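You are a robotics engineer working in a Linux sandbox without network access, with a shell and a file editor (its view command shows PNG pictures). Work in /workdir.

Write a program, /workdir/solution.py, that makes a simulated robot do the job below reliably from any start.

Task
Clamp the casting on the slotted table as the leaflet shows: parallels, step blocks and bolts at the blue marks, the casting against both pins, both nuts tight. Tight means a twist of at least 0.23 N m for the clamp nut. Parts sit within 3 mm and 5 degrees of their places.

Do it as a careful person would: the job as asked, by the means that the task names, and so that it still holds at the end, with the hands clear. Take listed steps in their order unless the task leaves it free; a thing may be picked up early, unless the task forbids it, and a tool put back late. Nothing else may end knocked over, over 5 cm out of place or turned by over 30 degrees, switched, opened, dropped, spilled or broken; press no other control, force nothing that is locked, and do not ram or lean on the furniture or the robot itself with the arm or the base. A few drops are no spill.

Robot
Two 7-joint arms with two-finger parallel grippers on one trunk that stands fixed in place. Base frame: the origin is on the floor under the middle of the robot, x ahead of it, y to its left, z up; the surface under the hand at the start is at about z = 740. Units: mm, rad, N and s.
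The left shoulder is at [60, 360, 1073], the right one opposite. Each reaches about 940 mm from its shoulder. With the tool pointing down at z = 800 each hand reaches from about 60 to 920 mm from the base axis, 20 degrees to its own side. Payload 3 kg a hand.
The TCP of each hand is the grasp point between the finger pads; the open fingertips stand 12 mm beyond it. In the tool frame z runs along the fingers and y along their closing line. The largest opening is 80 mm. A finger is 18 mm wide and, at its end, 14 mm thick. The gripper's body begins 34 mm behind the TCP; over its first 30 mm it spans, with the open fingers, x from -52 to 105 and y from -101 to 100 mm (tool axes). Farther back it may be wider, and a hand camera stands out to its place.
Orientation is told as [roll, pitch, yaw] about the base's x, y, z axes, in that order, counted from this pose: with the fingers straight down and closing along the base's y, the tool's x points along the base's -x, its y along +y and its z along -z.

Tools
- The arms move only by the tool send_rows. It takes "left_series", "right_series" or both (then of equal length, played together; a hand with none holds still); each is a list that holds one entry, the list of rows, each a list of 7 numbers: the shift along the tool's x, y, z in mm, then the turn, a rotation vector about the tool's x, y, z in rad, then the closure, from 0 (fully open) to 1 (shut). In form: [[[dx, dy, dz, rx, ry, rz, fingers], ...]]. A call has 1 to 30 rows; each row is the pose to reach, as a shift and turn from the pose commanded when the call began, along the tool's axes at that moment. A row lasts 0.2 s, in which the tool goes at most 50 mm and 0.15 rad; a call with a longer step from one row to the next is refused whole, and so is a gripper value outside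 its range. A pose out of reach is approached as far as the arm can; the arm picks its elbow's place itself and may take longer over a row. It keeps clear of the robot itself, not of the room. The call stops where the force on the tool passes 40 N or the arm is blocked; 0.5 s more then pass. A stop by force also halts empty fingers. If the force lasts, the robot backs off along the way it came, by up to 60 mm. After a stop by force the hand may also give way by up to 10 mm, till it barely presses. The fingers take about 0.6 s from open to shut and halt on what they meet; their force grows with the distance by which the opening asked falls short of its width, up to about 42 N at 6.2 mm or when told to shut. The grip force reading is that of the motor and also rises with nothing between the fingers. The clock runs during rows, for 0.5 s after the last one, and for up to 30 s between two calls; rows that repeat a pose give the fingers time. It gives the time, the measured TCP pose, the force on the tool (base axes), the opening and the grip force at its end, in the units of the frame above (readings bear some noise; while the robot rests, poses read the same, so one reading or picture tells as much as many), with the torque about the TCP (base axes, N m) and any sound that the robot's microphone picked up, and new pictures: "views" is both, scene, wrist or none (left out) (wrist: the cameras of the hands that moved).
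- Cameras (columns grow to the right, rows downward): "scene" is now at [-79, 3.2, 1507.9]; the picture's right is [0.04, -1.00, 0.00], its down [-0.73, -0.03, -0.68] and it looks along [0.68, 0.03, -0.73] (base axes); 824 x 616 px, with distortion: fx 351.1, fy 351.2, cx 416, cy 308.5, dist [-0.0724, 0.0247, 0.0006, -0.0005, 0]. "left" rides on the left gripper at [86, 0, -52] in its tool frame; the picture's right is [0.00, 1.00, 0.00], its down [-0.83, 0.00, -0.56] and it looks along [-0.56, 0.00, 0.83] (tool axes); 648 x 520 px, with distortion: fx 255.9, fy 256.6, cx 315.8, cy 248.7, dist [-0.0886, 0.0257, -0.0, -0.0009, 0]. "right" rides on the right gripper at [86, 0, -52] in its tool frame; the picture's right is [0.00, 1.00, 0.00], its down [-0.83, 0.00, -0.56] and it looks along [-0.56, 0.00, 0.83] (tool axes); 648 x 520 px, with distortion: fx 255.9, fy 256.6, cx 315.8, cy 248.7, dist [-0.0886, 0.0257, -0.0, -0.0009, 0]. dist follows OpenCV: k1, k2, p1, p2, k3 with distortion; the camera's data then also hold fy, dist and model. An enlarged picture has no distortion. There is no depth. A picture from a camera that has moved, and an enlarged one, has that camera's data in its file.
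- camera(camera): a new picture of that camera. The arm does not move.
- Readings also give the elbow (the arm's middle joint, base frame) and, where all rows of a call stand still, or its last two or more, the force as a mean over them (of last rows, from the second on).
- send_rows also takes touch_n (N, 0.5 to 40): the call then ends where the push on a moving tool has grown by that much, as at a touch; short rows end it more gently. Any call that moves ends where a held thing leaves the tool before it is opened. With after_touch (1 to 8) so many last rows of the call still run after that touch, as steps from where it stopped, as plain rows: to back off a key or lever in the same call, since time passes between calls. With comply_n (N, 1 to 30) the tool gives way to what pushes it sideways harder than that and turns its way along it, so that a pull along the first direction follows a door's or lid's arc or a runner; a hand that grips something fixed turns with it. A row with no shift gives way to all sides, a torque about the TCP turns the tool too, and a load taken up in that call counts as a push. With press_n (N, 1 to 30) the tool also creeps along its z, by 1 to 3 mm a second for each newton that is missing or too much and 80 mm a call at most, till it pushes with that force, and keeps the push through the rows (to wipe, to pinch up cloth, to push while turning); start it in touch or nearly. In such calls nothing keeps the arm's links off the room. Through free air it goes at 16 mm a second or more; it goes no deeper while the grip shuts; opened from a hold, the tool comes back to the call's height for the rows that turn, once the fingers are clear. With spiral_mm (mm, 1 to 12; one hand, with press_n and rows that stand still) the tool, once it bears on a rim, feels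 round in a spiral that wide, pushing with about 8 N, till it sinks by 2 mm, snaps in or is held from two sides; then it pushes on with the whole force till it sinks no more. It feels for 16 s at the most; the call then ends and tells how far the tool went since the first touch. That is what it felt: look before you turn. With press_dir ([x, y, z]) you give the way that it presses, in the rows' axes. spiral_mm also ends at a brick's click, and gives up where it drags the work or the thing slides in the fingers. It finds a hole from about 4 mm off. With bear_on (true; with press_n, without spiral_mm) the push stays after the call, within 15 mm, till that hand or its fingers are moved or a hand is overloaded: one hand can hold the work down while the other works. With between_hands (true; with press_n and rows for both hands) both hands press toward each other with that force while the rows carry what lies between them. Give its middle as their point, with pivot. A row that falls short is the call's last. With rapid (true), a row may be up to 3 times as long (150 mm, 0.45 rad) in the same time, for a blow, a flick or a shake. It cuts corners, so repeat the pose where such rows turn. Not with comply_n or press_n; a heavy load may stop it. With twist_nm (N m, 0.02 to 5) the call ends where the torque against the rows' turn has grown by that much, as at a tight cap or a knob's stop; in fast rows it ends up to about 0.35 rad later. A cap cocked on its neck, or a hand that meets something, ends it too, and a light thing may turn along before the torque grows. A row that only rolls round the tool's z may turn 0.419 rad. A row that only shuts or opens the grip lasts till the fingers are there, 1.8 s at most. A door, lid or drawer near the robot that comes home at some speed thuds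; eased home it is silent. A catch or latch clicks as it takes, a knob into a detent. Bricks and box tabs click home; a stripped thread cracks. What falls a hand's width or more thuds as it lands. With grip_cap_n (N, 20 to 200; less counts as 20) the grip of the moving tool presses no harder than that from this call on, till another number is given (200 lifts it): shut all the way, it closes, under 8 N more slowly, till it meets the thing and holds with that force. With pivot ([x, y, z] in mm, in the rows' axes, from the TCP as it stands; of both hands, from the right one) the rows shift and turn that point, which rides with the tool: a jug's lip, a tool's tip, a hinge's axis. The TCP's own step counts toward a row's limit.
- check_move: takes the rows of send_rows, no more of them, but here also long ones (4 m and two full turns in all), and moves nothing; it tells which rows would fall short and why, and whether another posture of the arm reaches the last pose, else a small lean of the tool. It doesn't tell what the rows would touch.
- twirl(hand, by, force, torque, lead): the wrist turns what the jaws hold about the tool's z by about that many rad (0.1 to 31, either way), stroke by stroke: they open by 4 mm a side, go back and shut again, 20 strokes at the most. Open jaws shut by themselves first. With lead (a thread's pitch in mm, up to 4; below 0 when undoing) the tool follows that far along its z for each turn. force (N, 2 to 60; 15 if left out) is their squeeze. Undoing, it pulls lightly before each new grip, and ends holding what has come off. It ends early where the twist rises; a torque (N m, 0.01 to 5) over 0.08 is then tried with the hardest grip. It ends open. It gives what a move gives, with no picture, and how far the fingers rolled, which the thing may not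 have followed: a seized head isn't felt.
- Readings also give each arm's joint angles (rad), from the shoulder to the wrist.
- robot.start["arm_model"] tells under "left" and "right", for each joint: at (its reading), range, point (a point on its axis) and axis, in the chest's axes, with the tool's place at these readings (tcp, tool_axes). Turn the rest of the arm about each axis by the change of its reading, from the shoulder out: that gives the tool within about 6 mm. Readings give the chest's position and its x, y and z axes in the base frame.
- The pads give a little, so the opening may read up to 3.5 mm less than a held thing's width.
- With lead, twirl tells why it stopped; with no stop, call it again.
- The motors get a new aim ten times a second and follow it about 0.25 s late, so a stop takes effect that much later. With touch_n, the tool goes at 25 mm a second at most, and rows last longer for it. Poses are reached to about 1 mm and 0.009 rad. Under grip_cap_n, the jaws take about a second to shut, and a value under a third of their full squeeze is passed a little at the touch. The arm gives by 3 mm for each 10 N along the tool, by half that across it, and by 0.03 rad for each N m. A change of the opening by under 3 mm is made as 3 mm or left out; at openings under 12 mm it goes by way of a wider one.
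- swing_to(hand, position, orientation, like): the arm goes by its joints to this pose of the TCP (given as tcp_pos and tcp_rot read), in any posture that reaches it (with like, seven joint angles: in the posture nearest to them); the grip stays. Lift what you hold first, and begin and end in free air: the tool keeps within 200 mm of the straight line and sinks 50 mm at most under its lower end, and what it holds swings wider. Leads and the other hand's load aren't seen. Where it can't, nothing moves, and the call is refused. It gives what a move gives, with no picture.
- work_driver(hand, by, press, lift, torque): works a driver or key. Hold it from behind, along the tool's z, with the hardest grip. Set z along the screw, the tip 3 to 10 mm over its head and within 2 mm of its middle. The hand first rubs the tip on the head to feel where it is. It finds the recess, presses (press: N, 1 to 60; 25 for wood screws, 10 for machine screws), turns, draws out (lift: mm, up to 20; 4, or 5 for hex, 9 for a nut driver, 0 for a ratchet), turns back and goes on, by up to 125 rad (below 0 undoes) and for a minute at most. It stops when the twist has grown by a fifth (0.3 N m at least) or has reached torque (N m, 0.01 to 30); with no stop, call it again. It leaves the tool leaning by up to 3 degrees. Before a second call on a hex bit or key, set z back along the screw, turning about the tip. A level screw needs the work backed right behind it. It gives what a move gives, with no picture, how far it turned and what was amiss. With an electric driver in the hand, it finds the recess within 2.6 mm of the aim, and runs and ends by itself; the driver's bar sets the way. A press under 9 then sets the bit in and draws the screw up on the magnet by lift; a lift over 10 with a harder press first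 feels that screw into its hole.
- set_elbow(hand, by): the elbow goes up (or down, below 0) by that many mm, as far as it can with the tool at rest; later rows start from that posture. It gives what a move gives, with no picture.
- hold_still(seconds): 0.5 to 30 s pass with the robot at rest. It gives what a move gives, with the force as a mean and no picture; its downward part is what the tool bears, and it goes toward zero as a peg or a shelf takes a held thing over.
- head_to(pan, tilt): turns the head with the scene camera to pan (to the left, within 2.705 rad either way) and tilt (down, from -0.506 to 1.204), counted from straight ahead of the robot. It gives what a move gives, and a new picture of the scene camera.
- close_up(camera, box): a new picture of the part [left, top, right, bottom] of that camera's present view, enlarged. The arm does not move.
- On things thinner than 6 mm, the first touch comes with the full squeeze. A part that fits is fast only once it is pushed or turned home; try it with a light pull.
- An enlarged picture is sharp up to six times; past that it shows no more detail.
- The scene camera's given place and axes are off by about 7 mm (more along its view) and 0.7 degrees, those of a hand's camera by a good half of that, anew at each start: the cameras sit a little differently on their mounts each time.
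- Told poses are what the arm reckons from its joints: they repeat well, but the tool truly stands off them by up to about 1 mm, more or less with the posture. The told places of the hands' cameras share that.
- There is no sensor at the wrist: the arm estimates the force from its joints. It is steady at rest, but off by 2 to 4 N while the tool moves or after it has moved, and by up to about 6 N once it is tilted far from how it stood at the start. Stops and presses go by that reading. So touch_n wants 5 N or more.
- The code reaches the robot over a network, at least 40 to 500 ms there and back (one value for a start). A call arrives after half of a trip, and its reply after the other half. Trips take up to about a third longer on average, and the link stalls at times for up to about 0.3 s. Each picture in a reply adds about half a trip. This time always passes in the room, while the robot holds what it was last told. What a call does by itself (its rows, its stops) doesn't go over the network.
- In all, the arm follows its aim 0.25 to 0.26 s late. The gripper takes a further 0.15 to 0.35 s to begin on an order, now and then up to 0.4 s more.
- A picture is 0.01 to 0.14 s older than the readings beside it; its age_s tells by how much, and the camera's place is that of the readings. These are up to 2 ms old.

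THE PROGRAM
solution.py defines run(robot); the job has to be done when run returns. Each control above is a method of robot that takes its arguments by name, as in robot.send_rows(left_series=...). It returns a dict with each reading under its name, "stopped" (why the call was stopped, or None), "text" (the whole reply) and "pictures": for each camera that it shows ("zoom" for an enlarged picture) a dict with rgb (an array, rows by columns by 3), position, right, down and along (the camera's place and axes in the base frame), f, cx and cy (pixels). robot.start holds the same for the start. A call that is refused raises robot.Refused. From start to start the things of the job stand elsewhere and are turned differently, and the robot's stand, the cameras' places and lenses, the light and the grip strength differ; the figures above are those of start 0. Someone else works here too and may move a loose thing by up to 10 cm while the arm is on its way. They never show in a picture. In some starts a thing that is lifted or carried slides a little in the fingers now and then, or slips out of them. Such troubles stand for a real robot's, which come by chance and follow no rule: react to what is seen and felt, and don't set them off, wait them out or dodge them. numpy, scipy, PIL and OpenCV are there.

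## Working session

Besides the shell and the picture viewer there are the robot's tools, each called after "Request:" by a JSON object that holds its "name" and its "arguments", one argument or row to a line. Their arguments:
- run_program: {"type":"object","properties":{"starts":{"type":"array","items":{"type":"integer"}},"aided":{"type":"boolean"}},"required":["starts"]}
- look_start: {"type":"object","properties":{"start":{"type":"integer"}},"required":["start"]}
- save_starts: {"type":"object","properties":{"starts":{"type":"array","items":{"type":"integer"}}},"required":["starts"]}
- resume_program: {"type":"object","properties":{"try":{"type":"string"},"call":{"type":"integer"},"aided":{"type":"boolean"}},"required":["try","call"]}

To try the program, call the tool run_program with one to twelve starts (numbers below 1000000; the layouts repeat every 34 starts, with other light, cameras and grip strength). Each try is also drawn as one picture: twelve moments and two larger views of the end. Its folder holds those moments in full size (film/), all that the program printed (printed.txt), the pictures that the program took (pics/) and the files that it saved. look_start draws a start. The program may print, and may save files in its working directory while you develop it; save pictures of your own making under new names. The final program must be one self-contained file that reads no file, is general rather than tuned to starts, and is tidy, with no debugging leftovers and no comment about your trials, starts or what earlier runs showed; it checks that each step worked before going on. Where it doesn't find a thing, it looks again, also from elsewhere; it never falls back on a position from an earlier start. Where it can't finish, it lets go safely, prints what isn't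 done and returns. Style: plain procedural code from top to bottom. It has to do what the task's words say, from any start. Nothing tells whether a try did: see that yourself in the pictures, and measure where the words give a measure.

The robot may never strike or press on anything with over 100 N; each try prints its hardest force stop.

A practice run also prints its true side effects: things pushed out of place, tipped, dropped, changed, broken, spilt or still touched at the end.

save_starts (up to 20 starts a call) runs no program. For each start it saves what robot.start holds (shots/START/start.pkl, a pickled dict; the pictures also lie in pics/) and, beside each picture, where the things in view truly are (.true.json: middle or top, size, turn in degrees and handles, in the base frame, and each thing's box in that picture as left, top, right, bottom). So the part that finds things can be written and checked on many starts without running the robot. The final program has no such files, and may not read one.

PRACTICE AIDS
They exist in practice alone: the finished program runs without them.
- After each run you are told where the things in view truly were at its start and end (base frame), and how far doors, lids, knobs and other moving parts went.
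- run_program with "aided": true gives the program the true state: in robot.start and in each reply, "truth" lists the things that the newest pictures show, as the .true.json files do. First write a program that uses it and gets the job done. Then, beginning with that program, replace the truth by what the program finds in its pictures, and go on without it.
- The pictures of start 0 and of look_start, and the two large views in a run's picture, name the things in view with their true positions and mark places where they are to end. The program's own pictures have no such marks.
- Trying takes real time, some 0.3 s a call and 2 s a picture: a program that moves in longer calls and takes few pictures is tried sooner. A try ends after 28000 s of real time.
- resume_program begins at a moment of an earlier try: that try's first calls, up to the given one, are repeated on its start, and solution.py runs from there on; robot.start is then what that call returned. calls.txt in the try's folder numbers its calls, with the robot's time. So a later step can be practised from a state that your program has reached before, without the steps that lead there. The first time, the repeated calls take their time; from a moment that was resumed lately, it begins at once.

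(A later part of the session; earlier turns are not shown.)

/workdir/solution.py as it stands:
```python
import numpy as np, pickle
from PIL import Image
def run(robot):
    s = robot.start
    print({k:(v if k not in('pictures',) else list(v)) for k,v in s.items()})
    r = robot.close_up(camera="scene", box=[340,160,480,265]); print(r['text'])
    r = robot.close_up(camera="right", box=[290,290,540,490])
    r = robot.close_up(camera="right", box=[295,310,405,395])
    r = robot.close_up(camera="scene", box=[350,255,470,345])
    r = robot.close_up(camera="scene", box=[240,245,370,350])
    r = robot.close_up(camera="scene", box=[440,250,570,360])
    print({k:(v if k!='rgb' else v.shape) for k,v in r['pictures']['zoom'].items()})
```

```bash
cd /workdir; cat > summ.py <<'EOF'
import json,glob,sys
for s in range(34):
    d={}
    fs=glob.glob(f'shots/{s}/pics/*.true.json')
    if not fs: continue
    for f in fs:
        for t in json.load(open(f))['things']:
            d[(t['name'],tuple(t['centre']))]=t
    print('--- start',s,len(d))
    for k in sorted(d):
        t=d[k]; print('  ',t['name'],t['centre'],t['size'],t['yaw'],t['tilt'],t['foot_top_z'], {k:v for k,v in t.items() if k not in('name','centre','size','yaw','tilt','foot_top_z','box')} or '')
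EOF
python3 summ.py
```

```text
--- start 0 16
   aluminium casting [788.0, 478.0, 764.0] [84.0, 52.0, 33.0] 18.0 10 [740.0, 787.0] 
   clamp nut [497.0, 372.0, 754.0] [28.0, 28.0, 16.0] 73.0 90 [735.0, 773.0] 
   clamp nut [580.0, -97.0, 754.0] [28.0, 28.0, 16.0] -51.0 54 [734.0, 774.0] 
   clamp washer [631.0, 302.0, 762.0] [25.0, 25.0, 5.0] -97.0 0 [760.0, 765.0] 
   clamp washer [636.0, -160.0, 762.0] [25.0, 25.0, 5.0] -90.0 0 [760.0, 765.0] 
   slotted table [654.0, 73.0, 756.0] [230.0, 140.0, 32.0] -76.0 0 [740.0, 772.0] 
   steel parallel [727.0, -278.0, 761.0] [76.0, 10.0, 18.0] -146.0 0 [752.0, 770.0] 
   steel parallel [814.0, -295.0, 757.0] [76.0, 10.0, 18.0] -169.0 12 [740.0, 773.0] 
   step block [688.0, 278.0, 773.0] [24.0, 48.0, 42.0] -176.0 0 [752.0, 794.0] 
   step block [701.0, -167.0, 773.0] [24.0, 48.0, 42.0] 148.0 0 [752.0, 794.0] 
   stop pin [477.0, -298.0, 763.0] [14.0, 14.0, 46.0] 46.0 0 [740.0, 786.0] 
   stop pin [577.0, 510.0, 763.0] [14.0, 14.0, 46.0] 59.0 0 [740.0, 786.0] 
   strap clamp [656.0, -260.0, 766.0] [78.0, 26.0, 13.0] -90.0 0 [760.0, 773.0] 
   strap clamp [663.0, 399.0, 766.0] [78.0, 26.0, 13.0] -97.0 0 [760.0, 773.0] 
   tee bolt [551.0, -241.0, 796.0] [18.0, 18.0, 87.0] -90.0 0 [752.0, 839.0] 
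   tee bolt [557.0, 392.0, 796.0] [18.0, 18.0, 87.0] -97.0 0 [752.0, 839.0] 
--- start 1 16
   aluminium casting [658.0, 426.0, 768.0] [84.0, 52.0, 33.0] -71.0 0 [752.0, 785.0] 
   clamp nut [394.0, 294.0, 748.0] [28.0, 28.0, 16.0] -105.0 0 [740.0, 756.0] 
   clamp nut [530.0, -194.0, 760.0] [28.0, 28.0, 16.0] -42.0 0 [752.0, 768.0] 
   clamp washer [570.0, 300.0, 762.0] [25.0, 25.0, 5.0] -90.0 0 [760.0, 765.0] 
   clamp washer [581.0, -160.0, 762.0] [25.0, 25.0, 5.0] -91.0 0 [760.0, 765.0] 
   slotted table [584.0, 100.0, 756.0] [230.0, 140.0, 32.0] -80.0 0 [740.0, 772.0] 
   steel parallel [648.0, -251.0, 761.0] [76.0, 10.0, 18.0] 59.0 0 [752.0, 770.0] 
   steel parallel [752.0, -289.0, 756.0] [76.0, 10.0, 18.0] -49.0 15 [740.0, 772.0] 
   step block [671.0, 289.0, 773.0] [24.0, 48.0, 42.0] 47.0 0 [752.0, 794.0] 
   step block [683.0, -163.0, 773.0] [24.0, 48.0, 42.0] 73.0 0 [752.0, 794.0] 
   stop pin [439.0, 401.0, 763.0] [14.0, 14.0, 46.0] 95.0 0 [740.0, 786.0] 
   stop pin [442.0, -364.0, 763.0] [14.0, 14.0, 46.0] -61.0 0 [740.0, 786.0] 
   strap clamp [591.0, 400.0, 766.0] [78.0, 26.0, 13.0] -90.0 0 [760.0, 773.0] 
   strap clamp [598.0, -260.0, 766.0] [78.0, 26.0, 13.0] -91.0 0 [760.0, 773.0] 
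   tee bolt [486.0, 381.0, 796.0] [18.0, 18.0, 87.0] -90.0 0 [752.0, 839.0] 
   tee bolt [494.0, -237.0, 796.0] [18.0, 18.0, 87.0] -91.0 0 [752.0, 839.0] 
--- start 2 16
   aluminium casting [724.0, 365.0, 767.0] [84.0, 52.0, 33.0] 27.0 13 [740.0, 794.0] 
   clamp nut [455.0, 230.0, 760.0] [28.0, 28.0, 16.0] 116.0 0 [752.0, 768.0] 
   clamp nut [533.0, -199.0, 748.0] [28.0, 28.0, 16.0] 123.0 0 [740.0, 756.0] 
   clamp washer [564.0, 204.0, 762.0] [25.0, 25.0, 5.0] -89.0 0 [760.0, 765.0] 
   clamp washer [594.0, -275.0, 762.0] [25.0, 25.0, 5.0] -93.0 0 [760.0, 765.0] 
   slotted table [618.0, 1.0, 756.0] [230.0, 140.0, 32.0] -101.0 0 [740.0, 772.0] 
   steel parallel [691.0, -387.0, 761.0] [76.0, 10.0, 18.0] 57.0 0 [752.0, 770.0] 
   steel parallel [773.0, -408.0, 755.0] [76.0, 10.0, 18.0] 143.0 11 [740.0, 771.0] 
   step block [654.0, 216.0, 773.0] [24.0, 48.0, 42.0] 43.0 0 [752.0, 794.0] 
   step block [693.0, -300.0, 773.0] [24.0, 48.0, 42.0] -179.0 0 [752.0, 794.0] 
   stop pin [420.0, -397.0, 763.0] [14.0, 14.0, 46.0] -112.0 0 [740.0, 786.0] 
   stop pin [570.0, 411.0, 763.0] [14.0, 14.0, 46.0] -20.0 0 [740.0, 786.0] 
   strap clamp [582.0, 305.0, 766.0] [78.0, 26.0, 13.0] -89.0 0 [760.0, 773.0] 
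   strap clamp [609.0, -376.0, 766.0] [78.0, 26.0, 13.0] -93.0 0 [760.0, 773.0] 
   tee bolt [478.0, 283.0, 796.0] [18.0, 18.0, 87.0] -89.0 0 [752.0, 839.0] 
   tee bolt [505.0, -351.0, 796.0] [18.0, 18.0, 87.0] -93.0 0 [752.0, 839.0] 
--- start 3 16
   aluminium casting [742.0, 281.0, 764.0] [84.0, 52.0, 33.0] 109.0 12 [740.0, 788.0] 
   clamp nut [441.0, -121.0, 748.0] [28.0, 28.0, 16.0] 165.0 0 [740.0, 756.0] 
   clamp nut [490.0, 260.0, 760.0] [28.0, 28.0, 16.0] -90.0 0 [752.0, 768.0] 
   clamp washer [557.0, -239.0, 762.0] [25.0, 25.0, 5.0] -82.0 0 [760.0, 765.0] 
   clamp washer [565.0, 250.0, 762.0] [25.0, 25.0, 5.0] -90.0 0 [760.0, 765.0] 
   slotted table [615.0, 52.0, 756.0] [230.0, 140.0, 32.0] -90.0 0 [740.0, 772.0] 
   steel parallel [644.0, -349.0, 761.0] [76.0, 10.0, 18.0] 96.0 0 [752.0, 770.0] 
   steel parallel [690.0, -366.0, 761.0] [76.0, 10.0, 18.0] 100.0 0 [752.0, 770.0] 
   step block [636.0, 213.0, 773.0] [24.0, 48.0, 42.0] 22.0 0 [752.0, 794.0] 
   step block [687.0, -138.0, 761.0] [24.0, 48.0, 42.0] -90.0 0 [740.0, 782.0] 
   stop pin [504.0, 436.0, 763.0] [14.0, 14.0, 46.0] -73.0 0 [740.0, 786.0] 
   stop pin [551.0, -360.0, 775.0] [14.0, 14.0, 46.0] -156.0 0 [752.0, 798.0] 
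   strap clamp [585.0, 350.0, 766.0] [78.0, 26.0, 13.0] -90.0 0 [760.0, 773.0] 
   strap clamp [590.0, -335.0, 766.0] [78.0, 26.0, 13.0] -82.0 0 [760.0, 773.0] 
   tee bolt [480.0, 330.0, 796.0] [18.0, 18.0, 87.0] -90.0 0 [752.0, 839.0] 
   tee bolt [483.0, -329.0, 796.0] [18.0, 18.0, 87.0] -82.0 0 [752.0, 839.0] 
--- start 4 16
   aluminium casting [710.0, 353.0, 768.0] [84.0, 52.0, 33.0] -133.0 0 [752.0, 785.0] 
   clamp nut [459.0, 306.0, 748.0] [28.0, 28.0, 16.0] -150.0 0 [740.0, 756.0] 
   clamp nut [475.0, -176.0, 760.0] [28.0, 28.0, 16.0] 135.0 0 [752.0, 768.0] 
   clamp washer [548.0, -141.0, 762.0] [25.0, 25.0, 5.0] -91.0 0 [760.0, 765.0] 
   clamp washer [609.0, 275.0, 762.0] [25.0, 25.0, 5.0] -83.0 0 [760.0, 765.0] 
   slotted table [629.0, 57.0, 756.0] [230.0, 140.0, 32.0] -99.0 0 [740.0, 772.0] 
   steel parallel [625.0, -277.0, 761.0] [76.0, 10.0, 18.0] 54.0 0 [752.0, 770.0] 
   steel parallel [732.0, -220.0, 745.0] [76.0, 10.0, 18.0] -67.0 90 [740.0, 750.0] 
   step block [699.0, -162.0, 773.0] [24.0, 48.0, 42.0] 95.0 0 [752.0, 794.0] 
   step block [706.0, 252.0, 773.0] [24.0, 48.0, 42.0] 156.0 0 [752.0, 794.0] 
   stop pin [448.0, 485.0, 763.0] [14.0, 14.0, 46.0] 86.0 0 [740.0, 786.0] 
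   stop pin [492.0, -388.0, 763.0] [14.0, 14.0, 46.0] -115.0 0 [740.0, 786.0] 
   strap clamp [566.0, -242.0, 766.0] [78.0, 26.0, 13.0] -91.0 0 [760.0, 773.0] 
   strap clamp [616.0, 376.0, 766.0] [78.0, 26.0, 13.0] -83.0 0 [760.0, 773.0] 
   tee bolt [461.0, -220.0, 796.0] [18.0, 18.0, 87.0] -91.0 0 [752.0, 839.0] 
   tee bolt [515.0, 343.0, 796.0] [18.0, 18.0, 87.0] -83.0 0 [752.0, 839.0] 
--- start 5 16
   aluminium casting [717.0, 494.0, 765.0] [84.0, 52.0, 33.0] -91.0 12 [740.0, 790.0] 
   clamp nut [519.0, 325.0, 760.0] [28.0, 28.0, 16.0] -11.0 0 [752.0, 768.0] 
   clamp nut [637.0, -79.0, 754.0] [28.0, 28.0, 16.0] 158.0 90 [736.0, 771.0] 
   clamp washer [636.0, 309.0, 762.0] [25.0, 25.0, 5.0] -89.0 0 [760.0, 765.0] 
   clamp washer [675.0, -178.0, 762.0] [25.0, 25.0, 5.0] -115.0 0 [760.0, 765.0] 
   slotted table [621.0, 74.0, 756.0] [230.0, 140.0, 32.0] -100.0 0 [740.0, 772.0] 
   steel parallel [734.0, -302.0, 761.0] [76.0, 10.0, 18.0] 163.0 0 [752.0, 770.0] 
   steel parallel [754.0, -375.0, 761.0] [76.0, 10.0, 18.0] -159.0 0 [752.0, 770.0] 
   step block [809.0, -233.0, 773.0] [24.0, 48.0, 42.0] -69.0 0 [752.0, 794.0] 
   step block [811.0, 354.0, 768.0] [24.0, 48.0, 42.0] 128.0 17 [740.0, 795.0] 
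   stop pin [451.0, 472.0, 763.0] [14.0, 14.0, 46.0] 45.0 0 [740.0, 786.0] 
   stop pin [579.0, -271.0, 775.0] [14.0, 14.0, 46.0] -142.0 0 [752.0, 798.0] 
   strap clamp [651.0, -277.0, 766.0] [78.0, 26.0, 13.0] -115.0 0 [760.0, 773.0] 
   strap clamp [654.0, 410.0, 766.0] [78.0, 26.0, 13.0] -89.0 0 [760.0, 773.0] 
   tee bolt [550.0, 388.0, 796.0] [18.0, 18.0, 87.0] -89.0 0 [752.0, 839.0] 
   tee bolt [564.0, -216.0, 796.0] [18.0, 18.0, 87.0] -115.0 0 [752.0, 839.0] 
--- start 6 16
   aluminium casting [873.0, 336.0, 756.0] [84.0, 52.0, 33.0] -52.0 0 [740.0, 773.0] 
   clamp nut [553.0, -150.0, 748.0] [28.0, 28.0, 16.0] -132.0 0 [740.0, 756.0] 
   clamp nut [631.0, 325.0, 760.0] [28.0, 28.0, 16.0] -133.0 0 [752.0, 768.0] 
   clamp washer [649.0, -224.0, 762.0] [25.0, 25.0, 5.0] -90.0 0 [760.0, 765.0] 
   clamp washer [657.0, 270.0, 762.0] [25.0, 25.0, 5.0] -91.0 0 [760.0, 765.0] 
   slotted table [709.0, 26.0, 756.0] [230.0, 140.0, 32.0] -102.0 0 [740.0, 772.0] 
   steel parallel [719.0, -368.0, 761.0] [76.0, 10.0, 18.0] -60.0 0 [752.0, 770.0] 
   steel parallel [792.0, -306.0, 761.0] [76.0, 10.0, 18.0] 150.0 0 [752.0, 770.0] 
   step block [741.0, -219.0, 773.0] [24.0, 48.0, 42.0] 116.0 0 [752.0, 794.0] 
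   step block [747.0, 218.0, 773.0] [24.0, 48.0, 42.0] 1.0 0 [752.0, 794.0] 
   stop pin [573.0, 460.0, 747.0] [14.0, 14.0, 46.0] 90.0 90 [740.0, 754.0] 
   stop pin [629.0, -343.0, 775.0] [14.0, 14.0, 46.0] 37.0 0 [752.0, 798.0] 
   strap clamp [669.0, -324.0, 766.0] [78.0, 26.0, 13.0] -90.0 0 [760.0, 773.0] 
   strap clamp [678.0, 370.0, 766.0] [78.0, 26.0, 13.0] -91.0 0 [760.0, 773.0] 
   tee bolt [564.0, -304.0, 796.0] [18.0, 18.0, 87.0] -90.0 0 [752.0, 839.0] 
   tee bolt [573.0, 351.0, 796.0] [18.0, 18.0, 87.0] -91.0 0 [752.0, 839.0] 
--- start 7 16
   aluminium casting [685.0, 348.0, 764.0] [84.0, 52.0, 33.0] 124.0 9 [740.0, 788.0] 
   clamp nut [460.0, -310.0, 752.0] [28.0, 28.0, 16.0] -92.0 22 [739.0, 765.0] 
   clamp nut [570.0, 185.0, 760.0] [28.0, 28.0, 16.0] 170.0 0 [752.0, 768.0] 
   clamp washer [599.0, -314.0, 762.0] [25.0, 25.0, 5.0] -94.0 0 [760.0, 765.0] 
   clamp washer [622.0, 138.0, 762.0] [25.0, 25.0, 5.0] -80.0 0 [760.0, 765.0] 
   slotted table [636.0, -88.0, 756.0] [230.0, 140.0, 32.0] -71.0 0 [740.0, 772.0] 
   steel parallel [678.0, -449.0, 761.0] [76.0, 10.0, 18.0] 76.0 0 [752.0, 770.0] 
   steel parallel [791.0, -416.0, 749.0] [76.0, 10.0, 18.0] -81.0 0 [740.0, 758.0] 
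   step block [682.0, -314.0, 773.0] [24.0, 48.0, 42.0] 117.0 0 [752.0, 794.0] 
   step block [701.0, 140.0, 773.0] [24.0, 48.0, 42.0] 172.0 0 [752.0, 794.0] 
   stop pin [461.0, -411.0, 763.0] [14.0, 14.0, 46.0] -94.0 0 [740.0, 786.0] 
   stop pin [563.0, 379.0, 763.0] [14.0, 14.0, 46.0] -81.0 0 [740.0, 786.0] 
   strap clamp [612.0, -415.0, 766.0] [78.0, 26.0, 13.0] -94.0 0 [760.0, 773.0] 
   strap clamp [624.0, 239.0, 766.0] [78.0, 26.0, 13.0] -80.0 0 [760.0, 773.0] 
   tee bolt [509.0, -388.0, 796.0] [18.0, 18.0, 87.0] -94.0 0 [752.0, 839.0] 
   tee bolt [524.0, 202.0, 796.0] [18.0, 18.0, 87.0] -80.0 0 [752.0, 839.0] 
--- start 8 16
   aluminium casting [901.0, 228.0, 767.0] [84.0, 52.0, 33.0] -144.0 13 [740.0, 795.0] 
   clamp nut [566.0, 127.0, 748.0] [28.0, 28.0, 16.0] -146.0 0 [740.0, 756.0] 
   clamp nut [622.0, -309.0, 760.0] [28.0, 28.0, 16.0] -175.0 0 [752.0, 768.0] 
   clamp washer [683.0, -300.0, 762.0] [25.0, 25.0, 5.0] -89.0 0 [760.0, 765.0] 
   clamp washer [747.0, 145.0, 762.0] [25.0, 25.0, 5.0] -85.0 0 [760.0, 765.0] 
   slotted table [759.0, -84.0, 756.0] [230.0, 140.0, 32.0] -106.0 0 [740.0, 772.0] 
   steel parallel [799.0, -399.0, 761.0] [76.0, 10.0, 18.0] -93.0 0 [752.0, 770.0] 
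   steel parallel [879.0, -424.0, 749.0] [76.0, 10.0, 18.0] 158.0 0 [740.0, 758.0] 
   step block [743.0, -326.0, 773.0] [24.0, 48.0, 42.0] -63.0 0 [752.0, 794.0] 
   step block [901.0, 113.0, 773.0] [24.0, 48.0, 42.0] 90.0 0 [752.0, 794.0] 
   stop pin [569.0, 249.0, 763.0] [14.0, 14.0, 46.0] -121.0 0 [740.0, 786.0] 
   stop pin [676.0, -507.0, 763.0] [14.0, 14.0, 46.0] 169.0 0 [740.0, 786.0] 
   strap clamp [705.0, -400.0, 766.0] [78.0, 26.0, 13.0] -89.0 0 [760.0, 773.0] 
   strap clamp [758.0, 247.0, 766.0] [78.0, 26.0, 13.0] -85.0 0 [760.0, 773.0] 
   tee bolt [599.0, -381.0, 796.0] [18.0, 18.0, 87.0] -89.0 0 [752.0, 839.0] 
   tee bolt [655.0, 217.0, 796.0] [18.0, 18.0, 87.0] -85.0 0 [752.0, 839.0] 
--- start 9 16
   aluminium casting [742.0, 275.0, 768.0] [84.0, 52.0, 33.0] -116.0 0 [752.0, 785.0] 
   clamp nut [532.0, 189.0, 760.0] [28.0, 28.0, 16.0] 77.0 0 [752.0, 768.0] 
   clamp nut [558.0, -208.0, 748.0] [28.0, 28.0, 16.0] 3.0 0 [740.0, 756.0] 
   clamp washer [633.0, 158.0, 762.0] [25.0, 25.0, 5.0] -89.0 0 [760.0, 765.0] 
   clamp washer [654.0, -321.0, 762.0] [25.0, 25.0, 5.0] -100.0 0 [760.0, 765.0] 
   slotted table [686.0, -87.0, 756.0] [230.0, 140.0, 32.0] -85.0 0 [740.0, 772.0] 
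   steel parallel [716.0, -433.0, 761.0] [76.0, 10.0, 18.0] -100.0 0 [752.0, 770.0] 
   steel parallel [820.0, -467.0, 749.0] [76.0, 10.0, 18.0] -143.0 0 [740.0, 758.0] 
   step block [743.0, -240.0, 752.0] [24.0, 48.0, 42.0] 8.0 90 [740.0, 764.0] 
   step block [755.0, 165.0, 773.0] [24.0, 48.0, 42.0] 23.0 0 [752.0, 794.0] 
   stop pin [568.0, -436.0, 775.0] [14.0, 14.0, 46.0] -88.0 0 [752.0, 798.0] 
   stop pin [611.0, 360.0, 763.0] [14.0, 14.0, 46.0] 35.0 0 [740.0, 786.0] 
   strap clamp [652.0, 259.0, 766.0] [78.0, 26.0, 13.0] -89.0 0 [760.0, 773.0] 
   strap clamp [657.0, -423.0, 766.0] [78.0, 26.0, 13.0] -100.0 0 [760.0, 773.0] 
   tee bolt [547.0, 237.0, 796.0] [18.0, 18.0, 87.0] -89.0 0 [752.0, 839.0] 
   tee bolt [557.0, -385.0, 796.0] [18.0, 18.0, 87.0] -100.0 0 [752.0, 839.0] 
--- start 10 16
   aluminium casting [753.0, 334.0, 768.0] [84.0, 52.0, 33.0] 27.0 0 [752.0, 785.0] 
   clamp nut [512.0, -304.0, 748.0] [28.0, 28.0, 16.0] -159.0 0 [740.0, 756.0] 
   clamp nut [540.0, 188.0, 760.0] [28.0, 28.0, 16.0] -173.0 0 [752.0, 768.0] 
   clamp washer [636.0, 188.0, 762.0] [25.0, 25.0, 5.0] -89.0 0 [760.0, 765.0] 
   clamp washer [701.0, -249.0, 762.0] [25.0, 25.0, 5.0] -98.0 0 [760.0, 765.0] 
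   slotted table [677.0, -10.0, 756.0] [230.0, 140.0, 32.0] -83.0 0 [740.0, 772.0] 
   steel parallel [759.0, -381.0, 761.0] [76.0, 10.0, 18.0] 117.0 0 [752.0, 770.0] 
   steel parallel [866.0, -370.0, 756.0] [76.0, 10.0, 18.0] -167.0 11 [740.0, 772.0] 
   step block [778.0, -271.0, 773.0] [24.0, 48.0, 42.0] -131.0 0 [752.0, 794.0] 
   step block [787.0, 180.0, 773.0] [24.0, 48.0, 42.0] 39.0 0 [752.0, 794.0] 
   stop pin [545.0, 387.0, 763.0] [14.0, 14.0, 46.0] 47.0 0 [740.0, 786.0] 
   stop pin [635.0, -391.0, 775.0] [14.0, 14.0, 46.0] 143.0 0 [752.0, 798.0] 
   strap clamp [655.0, 288.0, 766.0] [78.0, 26.0, 13.0] -89.0 0 [760.0, 773.0] 
   strap clamp [706.0, -351.0, 766.0] [78.0, 26.0, 13.0] -98.0 0 [760.0, 773.0] 
   tee bolt [550.0, 267.0, 796.0] [18.0, 18.0, 87.0] -89.0 0 [752.0, 839.0] 
   tee bolt [605.0, -316.0, 796.0] [18.0, 18.0, 87.0] -98.0 0 [752.0, 839.0] 
--- start 11 16
   aluminium casting [798.0, 528.0, 768.0] [84.0, 52.0, 33.0] 67.0 0 [752.0, 785.0] 
   clamp nut [502.0, 369.0, 748.0] [28.0, 28.0, 16.0] -100.0 0 [740.0, 756.0] 
   clamp nut [586.0, -41.0, 748.0] [28.0, 28.0, 16.0] -135.0 0 [740.0, 756.0] 
   clamp washer [688.0, 367.0, 762.0] [25.0, 25.0, 5.0] -90.0 0 [760.0, 765.0] 
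   clamp washer [705.0, -136.0, 762.0] [25.0, 25.0, 5.0] -98.0 0 [760.0, 765.0] 
   slotted table [728.0, 99.0, 756.0] [230.0, 140.0, 32.0] -94.0 0 [740.0, 772.0] 
   steel parallel [744.0, -264.0, 761.0] [76.0, 10.0, 18.0] 76.0 0 [752.0, 770.0] 
   steel parallel [813.0, -288.0, 761.0] [76.0, 10.0, 18.0] -98.0 0 [752.0, 770.0] 
   step block [821.0, -155.0, 773.0] [24.0, 48.0, 42.0] -53.0 0 [752.0, 794.0] 
   step block [823.0, 432.0, 773.0] [24.0, 48.0, 42.0] 98.0 0 [752.0, 794.0] 
   stop pin [550.0, 566.0, 763.0] [14.0, 14.0, 46.0] 116.0 0 [740.0, 786.0] 
   stop pin [648.0, -261.0, 775.0] [14.0, 14.0, 46.0] -15.0 0 [752.0, 798.0] 
   strap clamp [707.0, 467.0, 766.0] [78.0, 26.0, 13.0] -90.0 0 [760.0, 773.0] 
   strap clamp [711.0, -238.0, 766.0] [78.0, 26.0, 13.0] -98.0 0 [760.0, 773.0] 
   tee bolt [603.0, 446.0, 796.0] [18.0, 18.0, 87.0] -90.0 0 [752.0, 839.0] 
   tee bolt [610.0, -203.0, 796.0] [18.0, 18.0, 87.0] -98.0 0 [752.0, 839.0] 
--- start 12 16
   aluminium casting [748.0, 415.0, 765.0] [84.0, 52.0, 33.0] 154.0 12 [740.0, 790.0] 
   clamp nut [545.0, -269.0, 760.0] [28.0, 28.0, 16.0] -30.0 0 [752.0, 768.0] 
   clamp nut [571.0, 176.0, 760.0] [28.0, 28.0, 16.0] 97.0 0 [752.0, 768.0] 
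   clamp washer [639.0, -296.0, 762.0] [25.0, 25.0, 5.0] -109.0 0 [760.0, 765.0] 
   clamp washer [645.0, 226.0, 762.0] [25.0, 25.0, 5.0] -86.0 0 [760.0, 765.0] 
   slotted table [693.0, -13.0, 756.0] [230.0, 140.0, 32.0] -114.0 0 [740.0, 772.0] 
   steel parallel [682.0, -416.0, 761.0] [76.0, 10.0, 18.0] -109.0 0 [752.0, 770.0] 
   steel parallel [725.0, -431.0, 761.0] [76.0, 10.0, 18.0] -109.0 0 [752.0, 770.0] 
   step block [743.0, 249.0, 773.0] [24.0, 48.0, 42.0] 91.0 0 [752.0, 794.0] 
   step block [777.0, -231.0, 752.0] [24.0, 48.0, 42.0] -60.0 90 [740.0, 764.0] 
   stop pin [438.0, -400.0, 763.0] [14.0, 14.0, 46.0] 162.0 0 [740.0, 786.0] 
   stop pin [621.0, 386.0, 775.0] [14.0, 14.0, 46.0] 25.0 0 [752.0, 798.0] 
   strap clamp [625.0, -397.0, 766.0] [78.0, 26.0, 13.0] -109.0 0 [760.0, 773.0] 
   strap clamp [659.0, 327.0, 766.0] [78.0, 26.0, 13.0] -86.0 0 [760.0, 773.0] 
   tee bolt [532.0, -344.0, 796.0] [18.0, 18.0, 87.0] -109.0 0 [752.0, 839.0] 
   tee bolt [555.0, 300.0, 796.0] [18.0, 18.0, 87.0] -86.0 0 [752.0, 839.0] 
--- start 13 16
   aluminium casting [722.0, 368.0, 768.0] [84.0, 52.0, 33.0] 164.0 0 [752.0, 785.0] 
   clamp nut [406.0, -209.0, 748.0] [28.0, 28.0, 16.0] -128.0 0 [740.0, 756.0] 
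   clamp nut [465.0, 273.0, 760.0] [28.0, 28.0, 16.0] -37.0 0 [752.0, 768.0] 
   clamp washer [562.0, 292.0, 762.0] [25.0, 25.0, 5.0] -107.0 0 [760.0, 765.0] 
   clamp washer [578.0, -220.0, 762.0] [25.0, 25.0, 5.0] -89.0 0 [760.0, 765.0] 
   slotted table [583.0, 20.0, 756.0] [230.0, 140.0, 32.0] -77.0 0 [740.0, 772.0] 
   steel parallel [667.0, -290.0, 761.0] [76.0, 10.0, 18.0] -132.0 0 [752.0, 770.0] 
   steel parallel [722.0, -332.0, 761.0] [76.0, 10.0, 18.0] 87.0 0 [752.0, 770.0] 
   step block [672.0, -214.0, 773.0] [24.0, 48.0, 42.0] 108.0 0 [752.0, 794.0] 
   step block [685.0, 228.0, 773.0] [24.0, 48.0, 42.0] -172.0 0 [752.0, 794.0] 
   stop pin [405.0, -396.0, 763.0] [14.0, 14.0, 46.0] 33.0 0 [740.0, 786.0] 
   stop pin [481.0, 437.0, 775.0] [14.0, 14.0, 46.0] 108.0 0 [752.0, 798.0] 
   strap clamp [600.0, -319.0, 766.0] [78.0, 26.0, 13.0] -89.0 0 [760.0, 773.0] 
   strap clamp [611.0, 381.0, 766.0] [78.0, 26.0, 13.0] -107.0 0 [760.0, 773.0] 
   tee bolt [494.0, -301.0, 796.0] [18.0, 18.0, 87.0] -89.0 0 [752.0, 839.0] 
   tee bolt [505.0, 394.0, 796.0] [18.0, 18.0, 87.0] -107.0 0 [752.0, 839.0] 
--- start 14 16
   aluminium casting [885.0, 382.0, 764.0] [84.0, 52.0, 33.0] 62.0 10 [740.0, 788.0] 
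   clamp nut [605.0, 252.0, 760.0] [28.0, 28.0, 16.0] 36.0 0 [752.0, 768.0] 
   clamp nut [612.0, -303.0, 760.0] [28.0, 28.0, 16.0] 15.0 0 [752.0, 768.0] 
   clamp washer [681.0, -270.0, 762.0] [25.0, 25.0, 5.0] -86.0 0 [760.0, 765.0] 
   clamp washer [705.0, 227.0, 762.0] [25.0, 25.0, 5.0] -90.0 0 [760.0, 765.0] 
   slotted table [738.0, -19.0, 756.0] [230.0, 140.0, 32.0] -114.0 0 [740.0, 772.0] 
   steel parallel [767.0, -364.0, 761.0] [76.0, 10.0, 18.0] -86.0 0 [752.0, 770.0] 
   steel parallel [852.0, -338.0, 745.0] [76.0, 10.0, 18.0] -89.0 90 [740.0, 750.0] 
   step block [764.0, -194.0, 769.0] [24.0, 48.0, 42.0] -33.0 20 [740.0, 797.0] 
   step block [877.0, 202.0, 761.0] [24.0, 48.0, 42.0] -2.0 0 [740.0, 782.0] 
   stop pin [616.0, 403.0, 763.0] [14.0, 14.0, 46.0] -27.0 0 [740.0, 786.0] 
   stop pin [683.0, -470.0, 763.0] [14.0, 14.0, 46.0] 154.0 0 [740.0, 786.0] 
   strap clamp [707.0, -369.0, 766.0] [78.0, 26.0, 13.0] -86.0 0 [760.0, 773.0] 
   strap clamp [725.0, 327.0, 766.0] [78.0, 26.0, 13.0] -90.0 0 [760.0, 773.0] 
   tee bolt [601.0, -356.0, 796.0] [18.0, 18.0, 87.0] -86.0 0 [752.0, 839.0] 
   tee bolt [620.0, 306.0, 796.0] [18.0, 18.0, 87.0] -90.0 0 [752.0, 839.0] 
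--- start 15 16
   aluminium casting [741.0, 365.0, 768.0] [84.0, 52.0, 33.0] -92.0 0 [752.0, 785.0] 
   clamp nut [519.0, 249.0, 754.0] [28.0, 28.0, 16.0] 170.0 59 [735.0, 773.0] 
   clamp nut [547.0, -209.0, 760.0] [28.0, 28.0, 16.0] 130.0 0 [752.0, 768.0] 
   clamp washer [649.0, -232.0, 762.0] [25.0, 25.0, 5.0] -114.0 0 [760.0, 765.0] 
   clamp washer [655.0, 261.0, 762.0] [25.0, 25.0, 5.0] -73.0 0 [760.0, 765.0] 
   slotted table [683.0, 16.0, 756.0] [230.0, 140.0, 32.0] -85.0 0 [740.0, 772.0] 
   steel parallel [674.0, -368.0, 761.0] [76.0, 10.0, 18.0] 70.0 0 [752.0, 770.0] 
   steel parallel [698.0, -400.0, 761.0] [76.0, 10.0, 18.0] 55.0 0 [752.0, 770.0] 
   step block [715.0, -281.0, 773.0] [24.0, 48.0, 42.0] -6.0 0 [752.0, 794.0] 
   step block [785.0, 270.0, 773.0] [24.0, 48.0, 42.0] -116.0 0 [752.0, 794.0] 
   stop pin [550.0, -355.0, 775.0] [14.0, 14.0, 46.0] 5.0 0 [752.0, 798.0] 
   stop pin [607.0, 444.0, 747.0] [14.0, 14.0, 46.0] 13.0 90 [738.0, 756.0] 
   strap clamp [628.0, -332.0, 766.0] [78.0, 26.0, 13.0] -114.0 0 [760.0, 773.0] 
   strap clamp [645.0, 363.0, 766.0] [78.0, 26.0, 13.0] -73.0 0 [760.0, 773.0] 
   tee bolt [539.0, -271.0, 796.0] [18.0, 18.0, 87.0] -114.0 0 [752.0, 839.0] 
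   tee bolt [550.0, 314.0, 796.0] [18.0, 18.0, 87.0] -73.0 0 [752.0, 839.0] 
--- start 16 16
   aluminium casting [709.0, 397.0, 768.0] [84.0, 52.0, 33.0] 136.0 0 [752.0, 785.0] 
   clamp nut [512.0, 298.0, 760.0] [28.0, 28.0, 16.0] 78.0 0 [752.0, 768.0] 
   clamp nut [545.0, -172.0, 748.0] [28.0, 28.0, 16.0] 41.0 0 [740.0, 756.0] 
   clamp washer [591.0, 252.0, 762.0] [25.0, 25.0, 5.0] -93.0 0 [760.0, 765.0] 
   clamp washer [606.0, -236.0, 762.0] [25.0, 25.0, 5.0] -77.0 0 [760.0, 765.0] 
   slotted table [673.0, 40.0, 756.0] [230.0, 140.0, 32.0] -103.0 0 [740.0, 772.0] 
   steel parallel [707.0, -315.0, 761.0] [76.0, 10.0, 18.0] -77.0 0 [752.0, 770.0] 
   steel parallel [808.0, -280.0, 745.0] [76.0, 10.0, 18.0] 92.0 90 [740.0, 750.0] 
   step block [698.0, -172.0, 773.0] [24.0, 48.0, 42.0] 161.0 0 [752.0, 794.0] 
   step block [718.0, 293.0, 773.0] [24.0, 48.0, 42.0] -20.0 0 [752.0, 794.0] 
   stop pin [563.0, -366.0, 775.0] [14.0, 14.0, 46.0] -126.0 0 [752.0, 798.0] 
   stop pin [575.0, 452.0, 763.0] [14.0, 14.0, 46.0] 60.0 0 [740.0, 786.0] 
   strap clamp [615.0, 351.0, 766.0] [78.0, 26.0, 13.0] -93.0 0 [760.0, 773.0] 
   strap clamp [648.0, -328.0, 766.0] [78.0, 26.0, 13.0] -77.0 0 [760.0, 773.0] 
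   tee bolt [510.0, 336.0, 796.0] [18.0, 18.0, 87.0] -93.0 0 [752.0, 839.0] 
   tee bolt [541.0, -333.0, 796.0] [18.0, 18.0, 87.0] -77.0 0 [752.0, 839.0] 
```

```bash
cd /workdir; python3 -c "
import cv2,numpy as np,pickle,scipy,PIL
print(cv2.__version__,np.__version__,scipy.__version__)
ims=[]
for s in range(1,17):
    d=pickle.load(open(f'shots/{s}/start.pkl','rb'))
    im=d['pictures']['scene']['rgb']
    print(s,d['left_tcp_pos'],d['left_tcp_rot'],d['right_tcp_pos'],d['right_tcp_rot'],d['chest position'],d['head pan, tilt'],d['pictures']['scene']['position'],d['pictures']['scene']['f'],d['pictures']['left']['f'])
    ims.append(im[150:400,190:640])
m=np.vstack([np.hstack(ims[i*4:i*4+4]) for i in range(4)])
cv2.imwrite('m.png',m[...,::-1])
print({k:v for k,v in d['pictures']['left'].items() if k!='rgb'})
"; which gcc g++ cc clang; python3 -c "import mujoco" ; python3 -c "import matplotlib"; python3 -c "import numba"
```

```text
4.12.0 2.3.5 1.16.1
1 [454.3, 242.6, 1048.4] [0.0, 0.0, -0.002] [641.2, -268.3, 999.7] [0.0, 0.0, 0.0] [0.1, 0.1, 1073.0] [0.037, 0.88] [ -80.9    3.  1501.8] 368.2 255.9
2 [530.8, 208.7, 991.7] [0.0, 0.0, 0.0] [501.2, -275.7, 1024.9] [0.0, 0.0, 0.002] [-0.1, -0.1, 1072.9] [-0.054, 0.845] [ -80.3   -4.6 1506.2] 426.9 255.9
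3 [504.7, 206.8, 1055.7] [0.0, 0.002, 0.0] [549.7, -193.1, 1069.2] [0.0, 0.0, 0.0] [-0.0, 0.1, 1073.0] [-0.016, 0.845] [-8.0100e+01 -1.2000e+00  1.5063e+03] 348.8 255.9
4 [490.0, 224.3, 1042.2] [0.0, 0.0, 0.0] [543.8, -250.6, 1086.8] [-0.002, 0.0, 0.002] [-0.1, 0.0, 1072.9] [0.024, 0.857] [ -80.9    2.  1505.1] 387.7 255.9
5 [592.8, 355.9, 1049.4] [0.0, -0.002, 0.0] [541.0, -122.9, 1073.0] [0.0, 0.0, 0.0] [-0.0, 0.0, 1073.0] [0.098, 0.801] [ -78.2    8.4 1509.9] 426.8 255.9
6 [526.9, 257.1, 1039.4] [0.0, 0.0, 0.0] [530.1, -232.4, 1023.6] [0.0, 0.0, 0.002] [-0.1, 0.1, 1073.0] [0.037, 0.794] [ -77.4    3.2 1510.6] 362.8 255.9
7 [675.6, 166.0, 1024.6] [0.002, 0.0, 0.0] [535.6, -349.2, 1018.8] [0.0, 0.0, 0.002] [-0.1, -0.1, 1072.9] [-0.021, 0.84] [ -79.8   -1.8 1506.7] 339.9 255.9
8 [643.2, 134.1, 988.1] [0.0, 0.0, 0.002] [466.8, -257.5, 1014.3] [0.0, 0.0, 0.002] [0.0, 0.0, 1073.1] [-0.152, 0.806] [ -79.   -13.1 1509.5] 390.7 255.9
9 [628.2, 186.2, 997.2] [0.0, 0.0, 0.0] [501.3, -328.7, 1074.2] [0.002, 0.002, 0.0] [0.0, 0.1, 1072.9] [-0.037, 0.799] [ -77.7   -3.2 1510.1] 431.7 255.9
10 [504.3, 155.8, 1083.3] [0.0, 0.0, 0.002] [569.1, -348.0, 1015.5] [0.0, 0.0, 0.0] [-0.0, 0.1, 1072.9] [-0.044, 0.799] [ -77.7   -3.8 1510. ] 339.2 255.9
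11 [560.2, 374.6, 993.4] [0.0, -0.002, 0.0] [577.7, -170.2, 1055.5] [0.0, 0.0, 0.0] [0.1, 0.1, 1073.1] [0.18, 0.812] [ -79.6   15.3 1509.1] 460.1 255.9
12 [556.5, 148.5, 1084.1] [0.0, 0.0, 0.002] [533.1, -224.1, 1036.1] [0.0, 0.0, 0.002] [-0.1, 0.1, 1072.9] [-0.021, 0.826] [ -79.    -1.7 1507.8] 384.4 255.9
13 [479.9, 235.4, 1009.9] [0.0, -0.002, 0.002] [592.7, -277.5, 1034.0] [0.0, 0.0, 0.002] [0.0, 0.0, 1073.1] [-0.037, 0.859] [ -81.    -3.1 1505.1] 354.0 255.9
14 [545.1, 185.3, 1031.3] [0.0, 0.0, 0.0] [579.4, -336.3, 1061.4] [0.0, 0.0, 0.002] [0.2, -0.1, 1072.9] [-0.052, 0.775] [ -76.5   -4.6 1512.2] 408.2 255.9
15 [622.8, 196.7, 1037.6] [0.0, 0.0, 0.003] [616.2, -240.4, 988.1] [0.0, 0.0, 0.0] [0.1, 0.0, 1072.9] [-0.002, 0.812] [-7.830e+01 -1.000e-01  1.509e+03] 346.3 255.9
16 [605.6, 260.0, 1070.1] [0.0, 0.002, 0.002] [573.3, -217.2, 1009.6] [0.0, 0.0, 0.004] [0.1, 0.0, 1073.1] [0.042, 0.822] [ -79.     3.5 1508. ] 400.6 255.9
{'position': array([ 518.1,  259.7, 1123.6]), 'right': array([-8.0e-04,  1.0e+00, -1.9e-03]), 'down': array([0.8273, 0.0017, 0.5618]), 'along': array([ 0.5618, -0.0012, -0.8273]), 'f': 255.9, 'cx': 315.8, 'cy': 248.7, 'fy': 256.6, 'dist': array([-0.0886,  0.0257, -0.    , -0.0009,  0.    ]), 'model': 'radial', 'age_s': 0.11}which: no gcc in (/usr/local/sbin:/usr/local/bin:/usr/sbin:/usr/bin:/sbin:/bin)
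which: no g++ in (/usr/local/sbin:/usr/local/bin:/usr/sbin:/usr/bin:/sbin:/bin)
which: no cc in (/usr/local/sbin:/usr/local/bin:/usr/sbin:/usr/bin:/sbin:/bin)
which: no clang in (/usr/local/sbin:/usr/local/bin:/usr/sbin:/usr/bin:/sbin:/bin)
Traceback (most recent call last):
  File "<string>", line 1, in <module>
    import matplotlib
ModuleNotFoundError: No module named 'matplotlib'
Traceback (most recent call last):
  File "<string>", line 1, in <module>
    import numba
ModuleNotFoundError: No module named 'numba'
```

View /workdir/m.png

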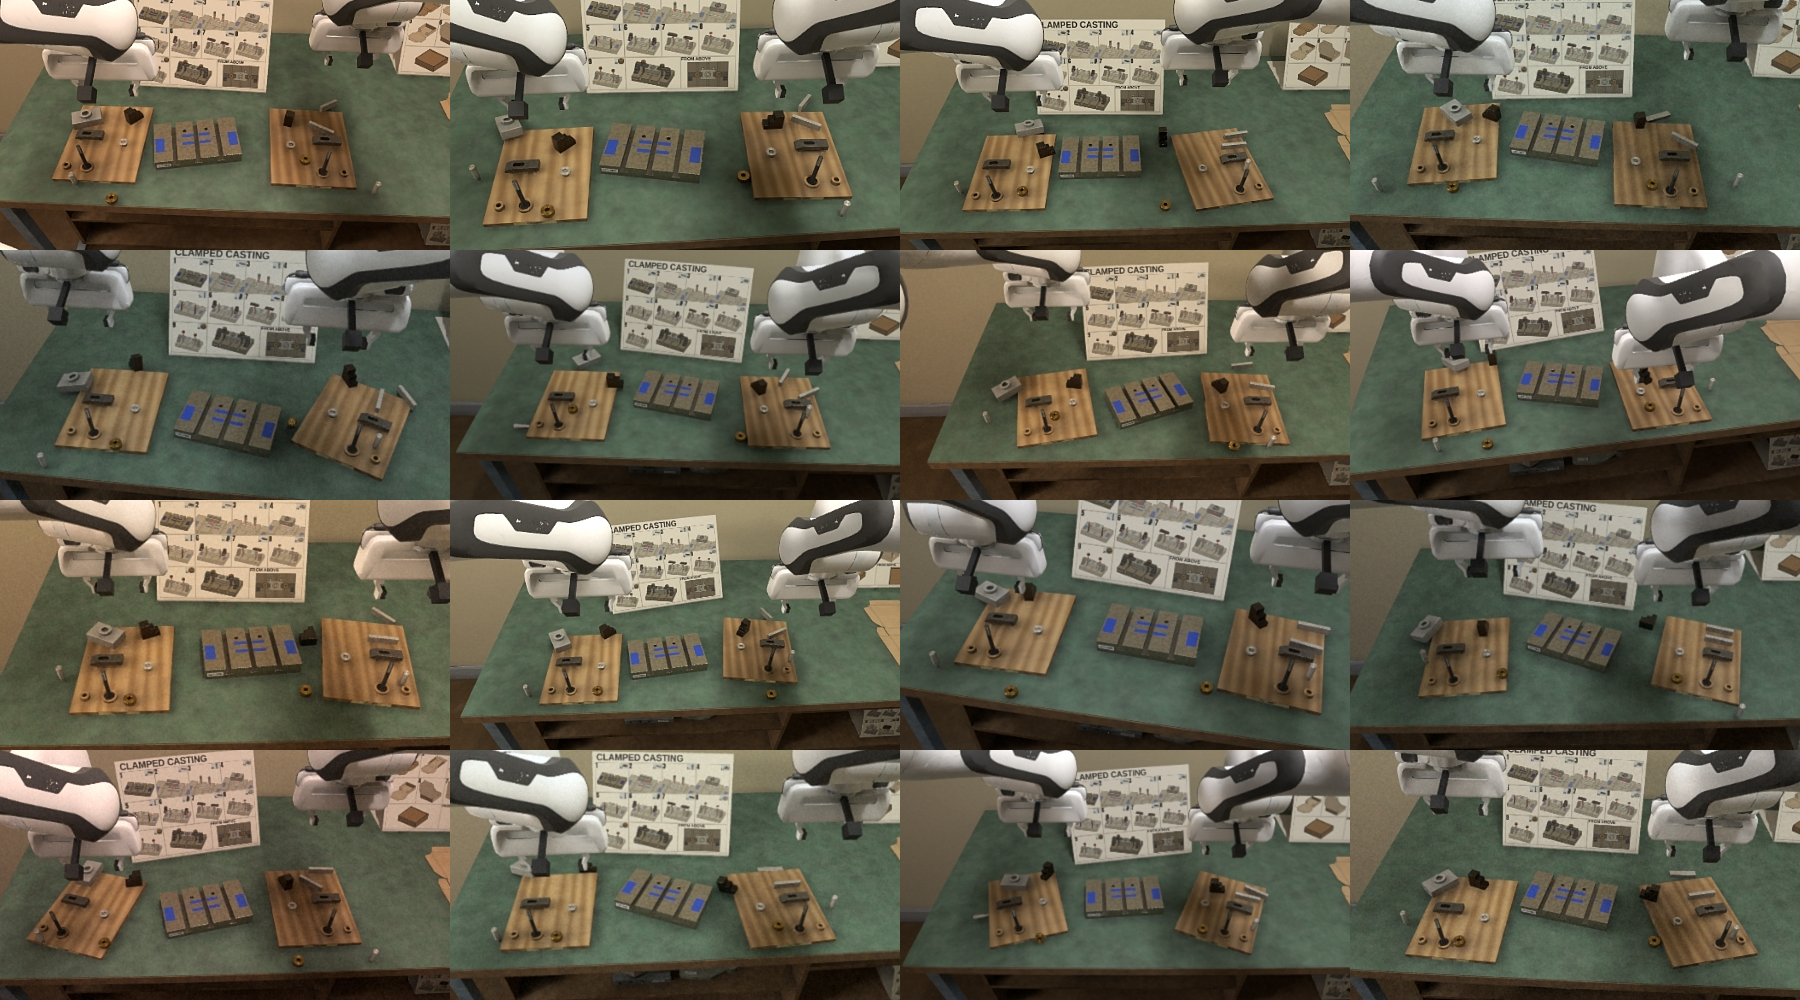

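```bash
cd /workdir; cat > lib0.py <<'EOF'
import numpy as np, cv2, pickle, os
from scipy.spatial.transform import Rotation as Rot
R0 = np.diag([-1., 1., -1.])
MOUNT_P = np.array([86.4,0,-52.1])
class S: pass
def init(robot):
    S.robot=robot; S.last=robot.start; S.grip={'left':0.,'right':0.}; S.log=[]
def call(name,**kw):
    r=getattr(S.robot,name)(**kw)
    if 'left_tcp_pos' in r: S.last=r
    return r
def pose(h):
    return np.array(S.last[h+'_tcp_pos'],float), Rot.from_euler('xyz',S.last[h+'_tcp_rot']).as_matrix()@R0
def ori(yaw=0,pitch=0,roll=0):
    return Rot.from_euler('xyz',np.radians([roll,pitch,yaw])).as_matrix()@R0
def move(h,p,R=None,grip=None,step=40,turn=0.13,**kw):
    if grip is not None: S.grip[h]=grip
    while True:
        p0,Ra=pose(h)
        if R is None: R=Ra
        d=Ra.T@(np.array(p,float)-p0); w=Rot.from_matrix(Ra.T@R).as_rotvec()
        n=max(1,int(np.ceil(max(np.linalg.norm(d)/step,np.linalg.norm(w)/turn))))
        rows=[[*map(float,d*k/n),*map(float,w*k/n),S.grip[h]] for k in range(1,min(n,30)+1)]
        r=call('send_rows',**{h+'_series':[rows]},**kw)
        if r['stopped']: print('stopped',r['stopped'])
        if n<=30 or r['stopped']: return r
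def look_from(h,target,dist,yaw=0,pitch=0,up=0,roll=0):
    R=ori(yaw,pitch,roll)
    a=np.radians(34.2-up); ray=np.array([-np.sin(a),0,np.cos(a)])
    p=np.array(target,float)-R@(MOUNT_P+dist*ray)
    return move(h,p,R)
def project(pic,P):
    P=np.atleast_2d(P)-pic['position']
    x=P@pic['right']/(P@pic['along']); y=P@pic['down']/(P@pic['along'])
    if 'dist' in pic:
        k1,k2,p1,p2,k3=pic['dist']; r2=x*x+y*y; g=1+k1*r2+k2*r2*r2
        x,y=x*g+2*p1*x*y+p2*(r2+2*x*x), y*g+p1*(r2+2*y*y)+2*p2*x*y
    return np.stack([pic['f']*x+pic['cx'],pic.get('fy',pic['f'])*y+pic['cy']],1)
def cam_now(h):
    if h=='scene': return S.robot.start['pictures']['scene']
    p,R=pose(h); c=dict(S.robot.start['pictures'][h])
    s,k=0.5624,0.8269
    c.update(position=p+R@MOUNT_P,right=R@[0,1,0],down=R@[-k,0,-s],along=R@[-s,0,k])
    return c
def keep(tag,h,pic):
    S.log.append(dict(tag=tag,hand=h,pic=pic,read={k:v for k,v in S.last.items() if k not in('pictures','text')}))
    print(len(S.log),tag,h,pic['rgb'].shape,pic['f'])
def snap(h,tag):
    r=call('camera',camera=h); keep(tag,h,r['pictures'][h])
def zoom(h,target,rad,tag):
    c=cam_now(h); uv=project(c,np.array(target,float))[0]
    z=(np.array(target)-c['position'])@c['along']; w=rad*c['f']/z
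    H,W=c['rgb'].shape[:2]
    box=[max(0,uv[0]-w*W/H),max(0,uv[1]-w),min(W,uv[0]+w*W/H),min(H,uv[1]+w)]
    r=call('close_up',camera=h,box=[int(round(b)) for b in box]); keep(tag,h,r['pictures']['zoom'])
    S.log[-1]['box']=box
def truth(name,side=None):
    o=[t for t in S.robot.start['truth'] if t['name']==name]
    if side=='left': o.sort(key=lambda t:-t['centre'][1])
    if side=='right': o.sort(key=lambda t:t['centre'][1])
    return o
def dump(): pickle.dump(S.log,open('log.pkl','wb'))
EOF
cat > body.py <<'EOF'
def run(robot):
    import time
    print(os.getcwd(), os.listdir('.'), time.time())
    init(robot)
    T=np.array(truth('slotted table')[0]['centre'])+[0,0,16]
    move('left',[500,450,1050])
    for yaw,d,pitch,up in [(14,220,0,0),(14,220,0,25),(70,230,0,15),(-50,230,0,15),(104,240,0,25),(14,200,-25,0)]:
        r=look_from('right',T,d,yaw,pitch,up); print(r['text'])
        snap('right','table'); zoom('right',T,110,'table')
    # table front
    a=np.radians(14); fw=np.array([np.cos(a),np.sin(a),0]); lf=np.array([-np.sin(a),np.cos(a),0])
    look_from('right',T-70*fw,150,14,-15,-15); zoom('right',T-70*fw-[0,0,10],30,'slot')
    zoom('right',T+40*fw-27*lf,30,'hole')
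    # leaflet
    move('right',[680,60,950],ori(14,-35)); snap('right','leaflet')
    for box in ([100,60,330,240],[300,60,530,240],[100,200,330,380],[300,200,530,380]):
        r=call('close_up',camera='right',box=box); keep('leaflet','right',r['pictures']['zoom'])
    move('right',[600,-100,1000],ori(0))
    print(time.time())
    dump()
EOF
cat lib0.py body.py > solution.py
```

```text
(no output)
```

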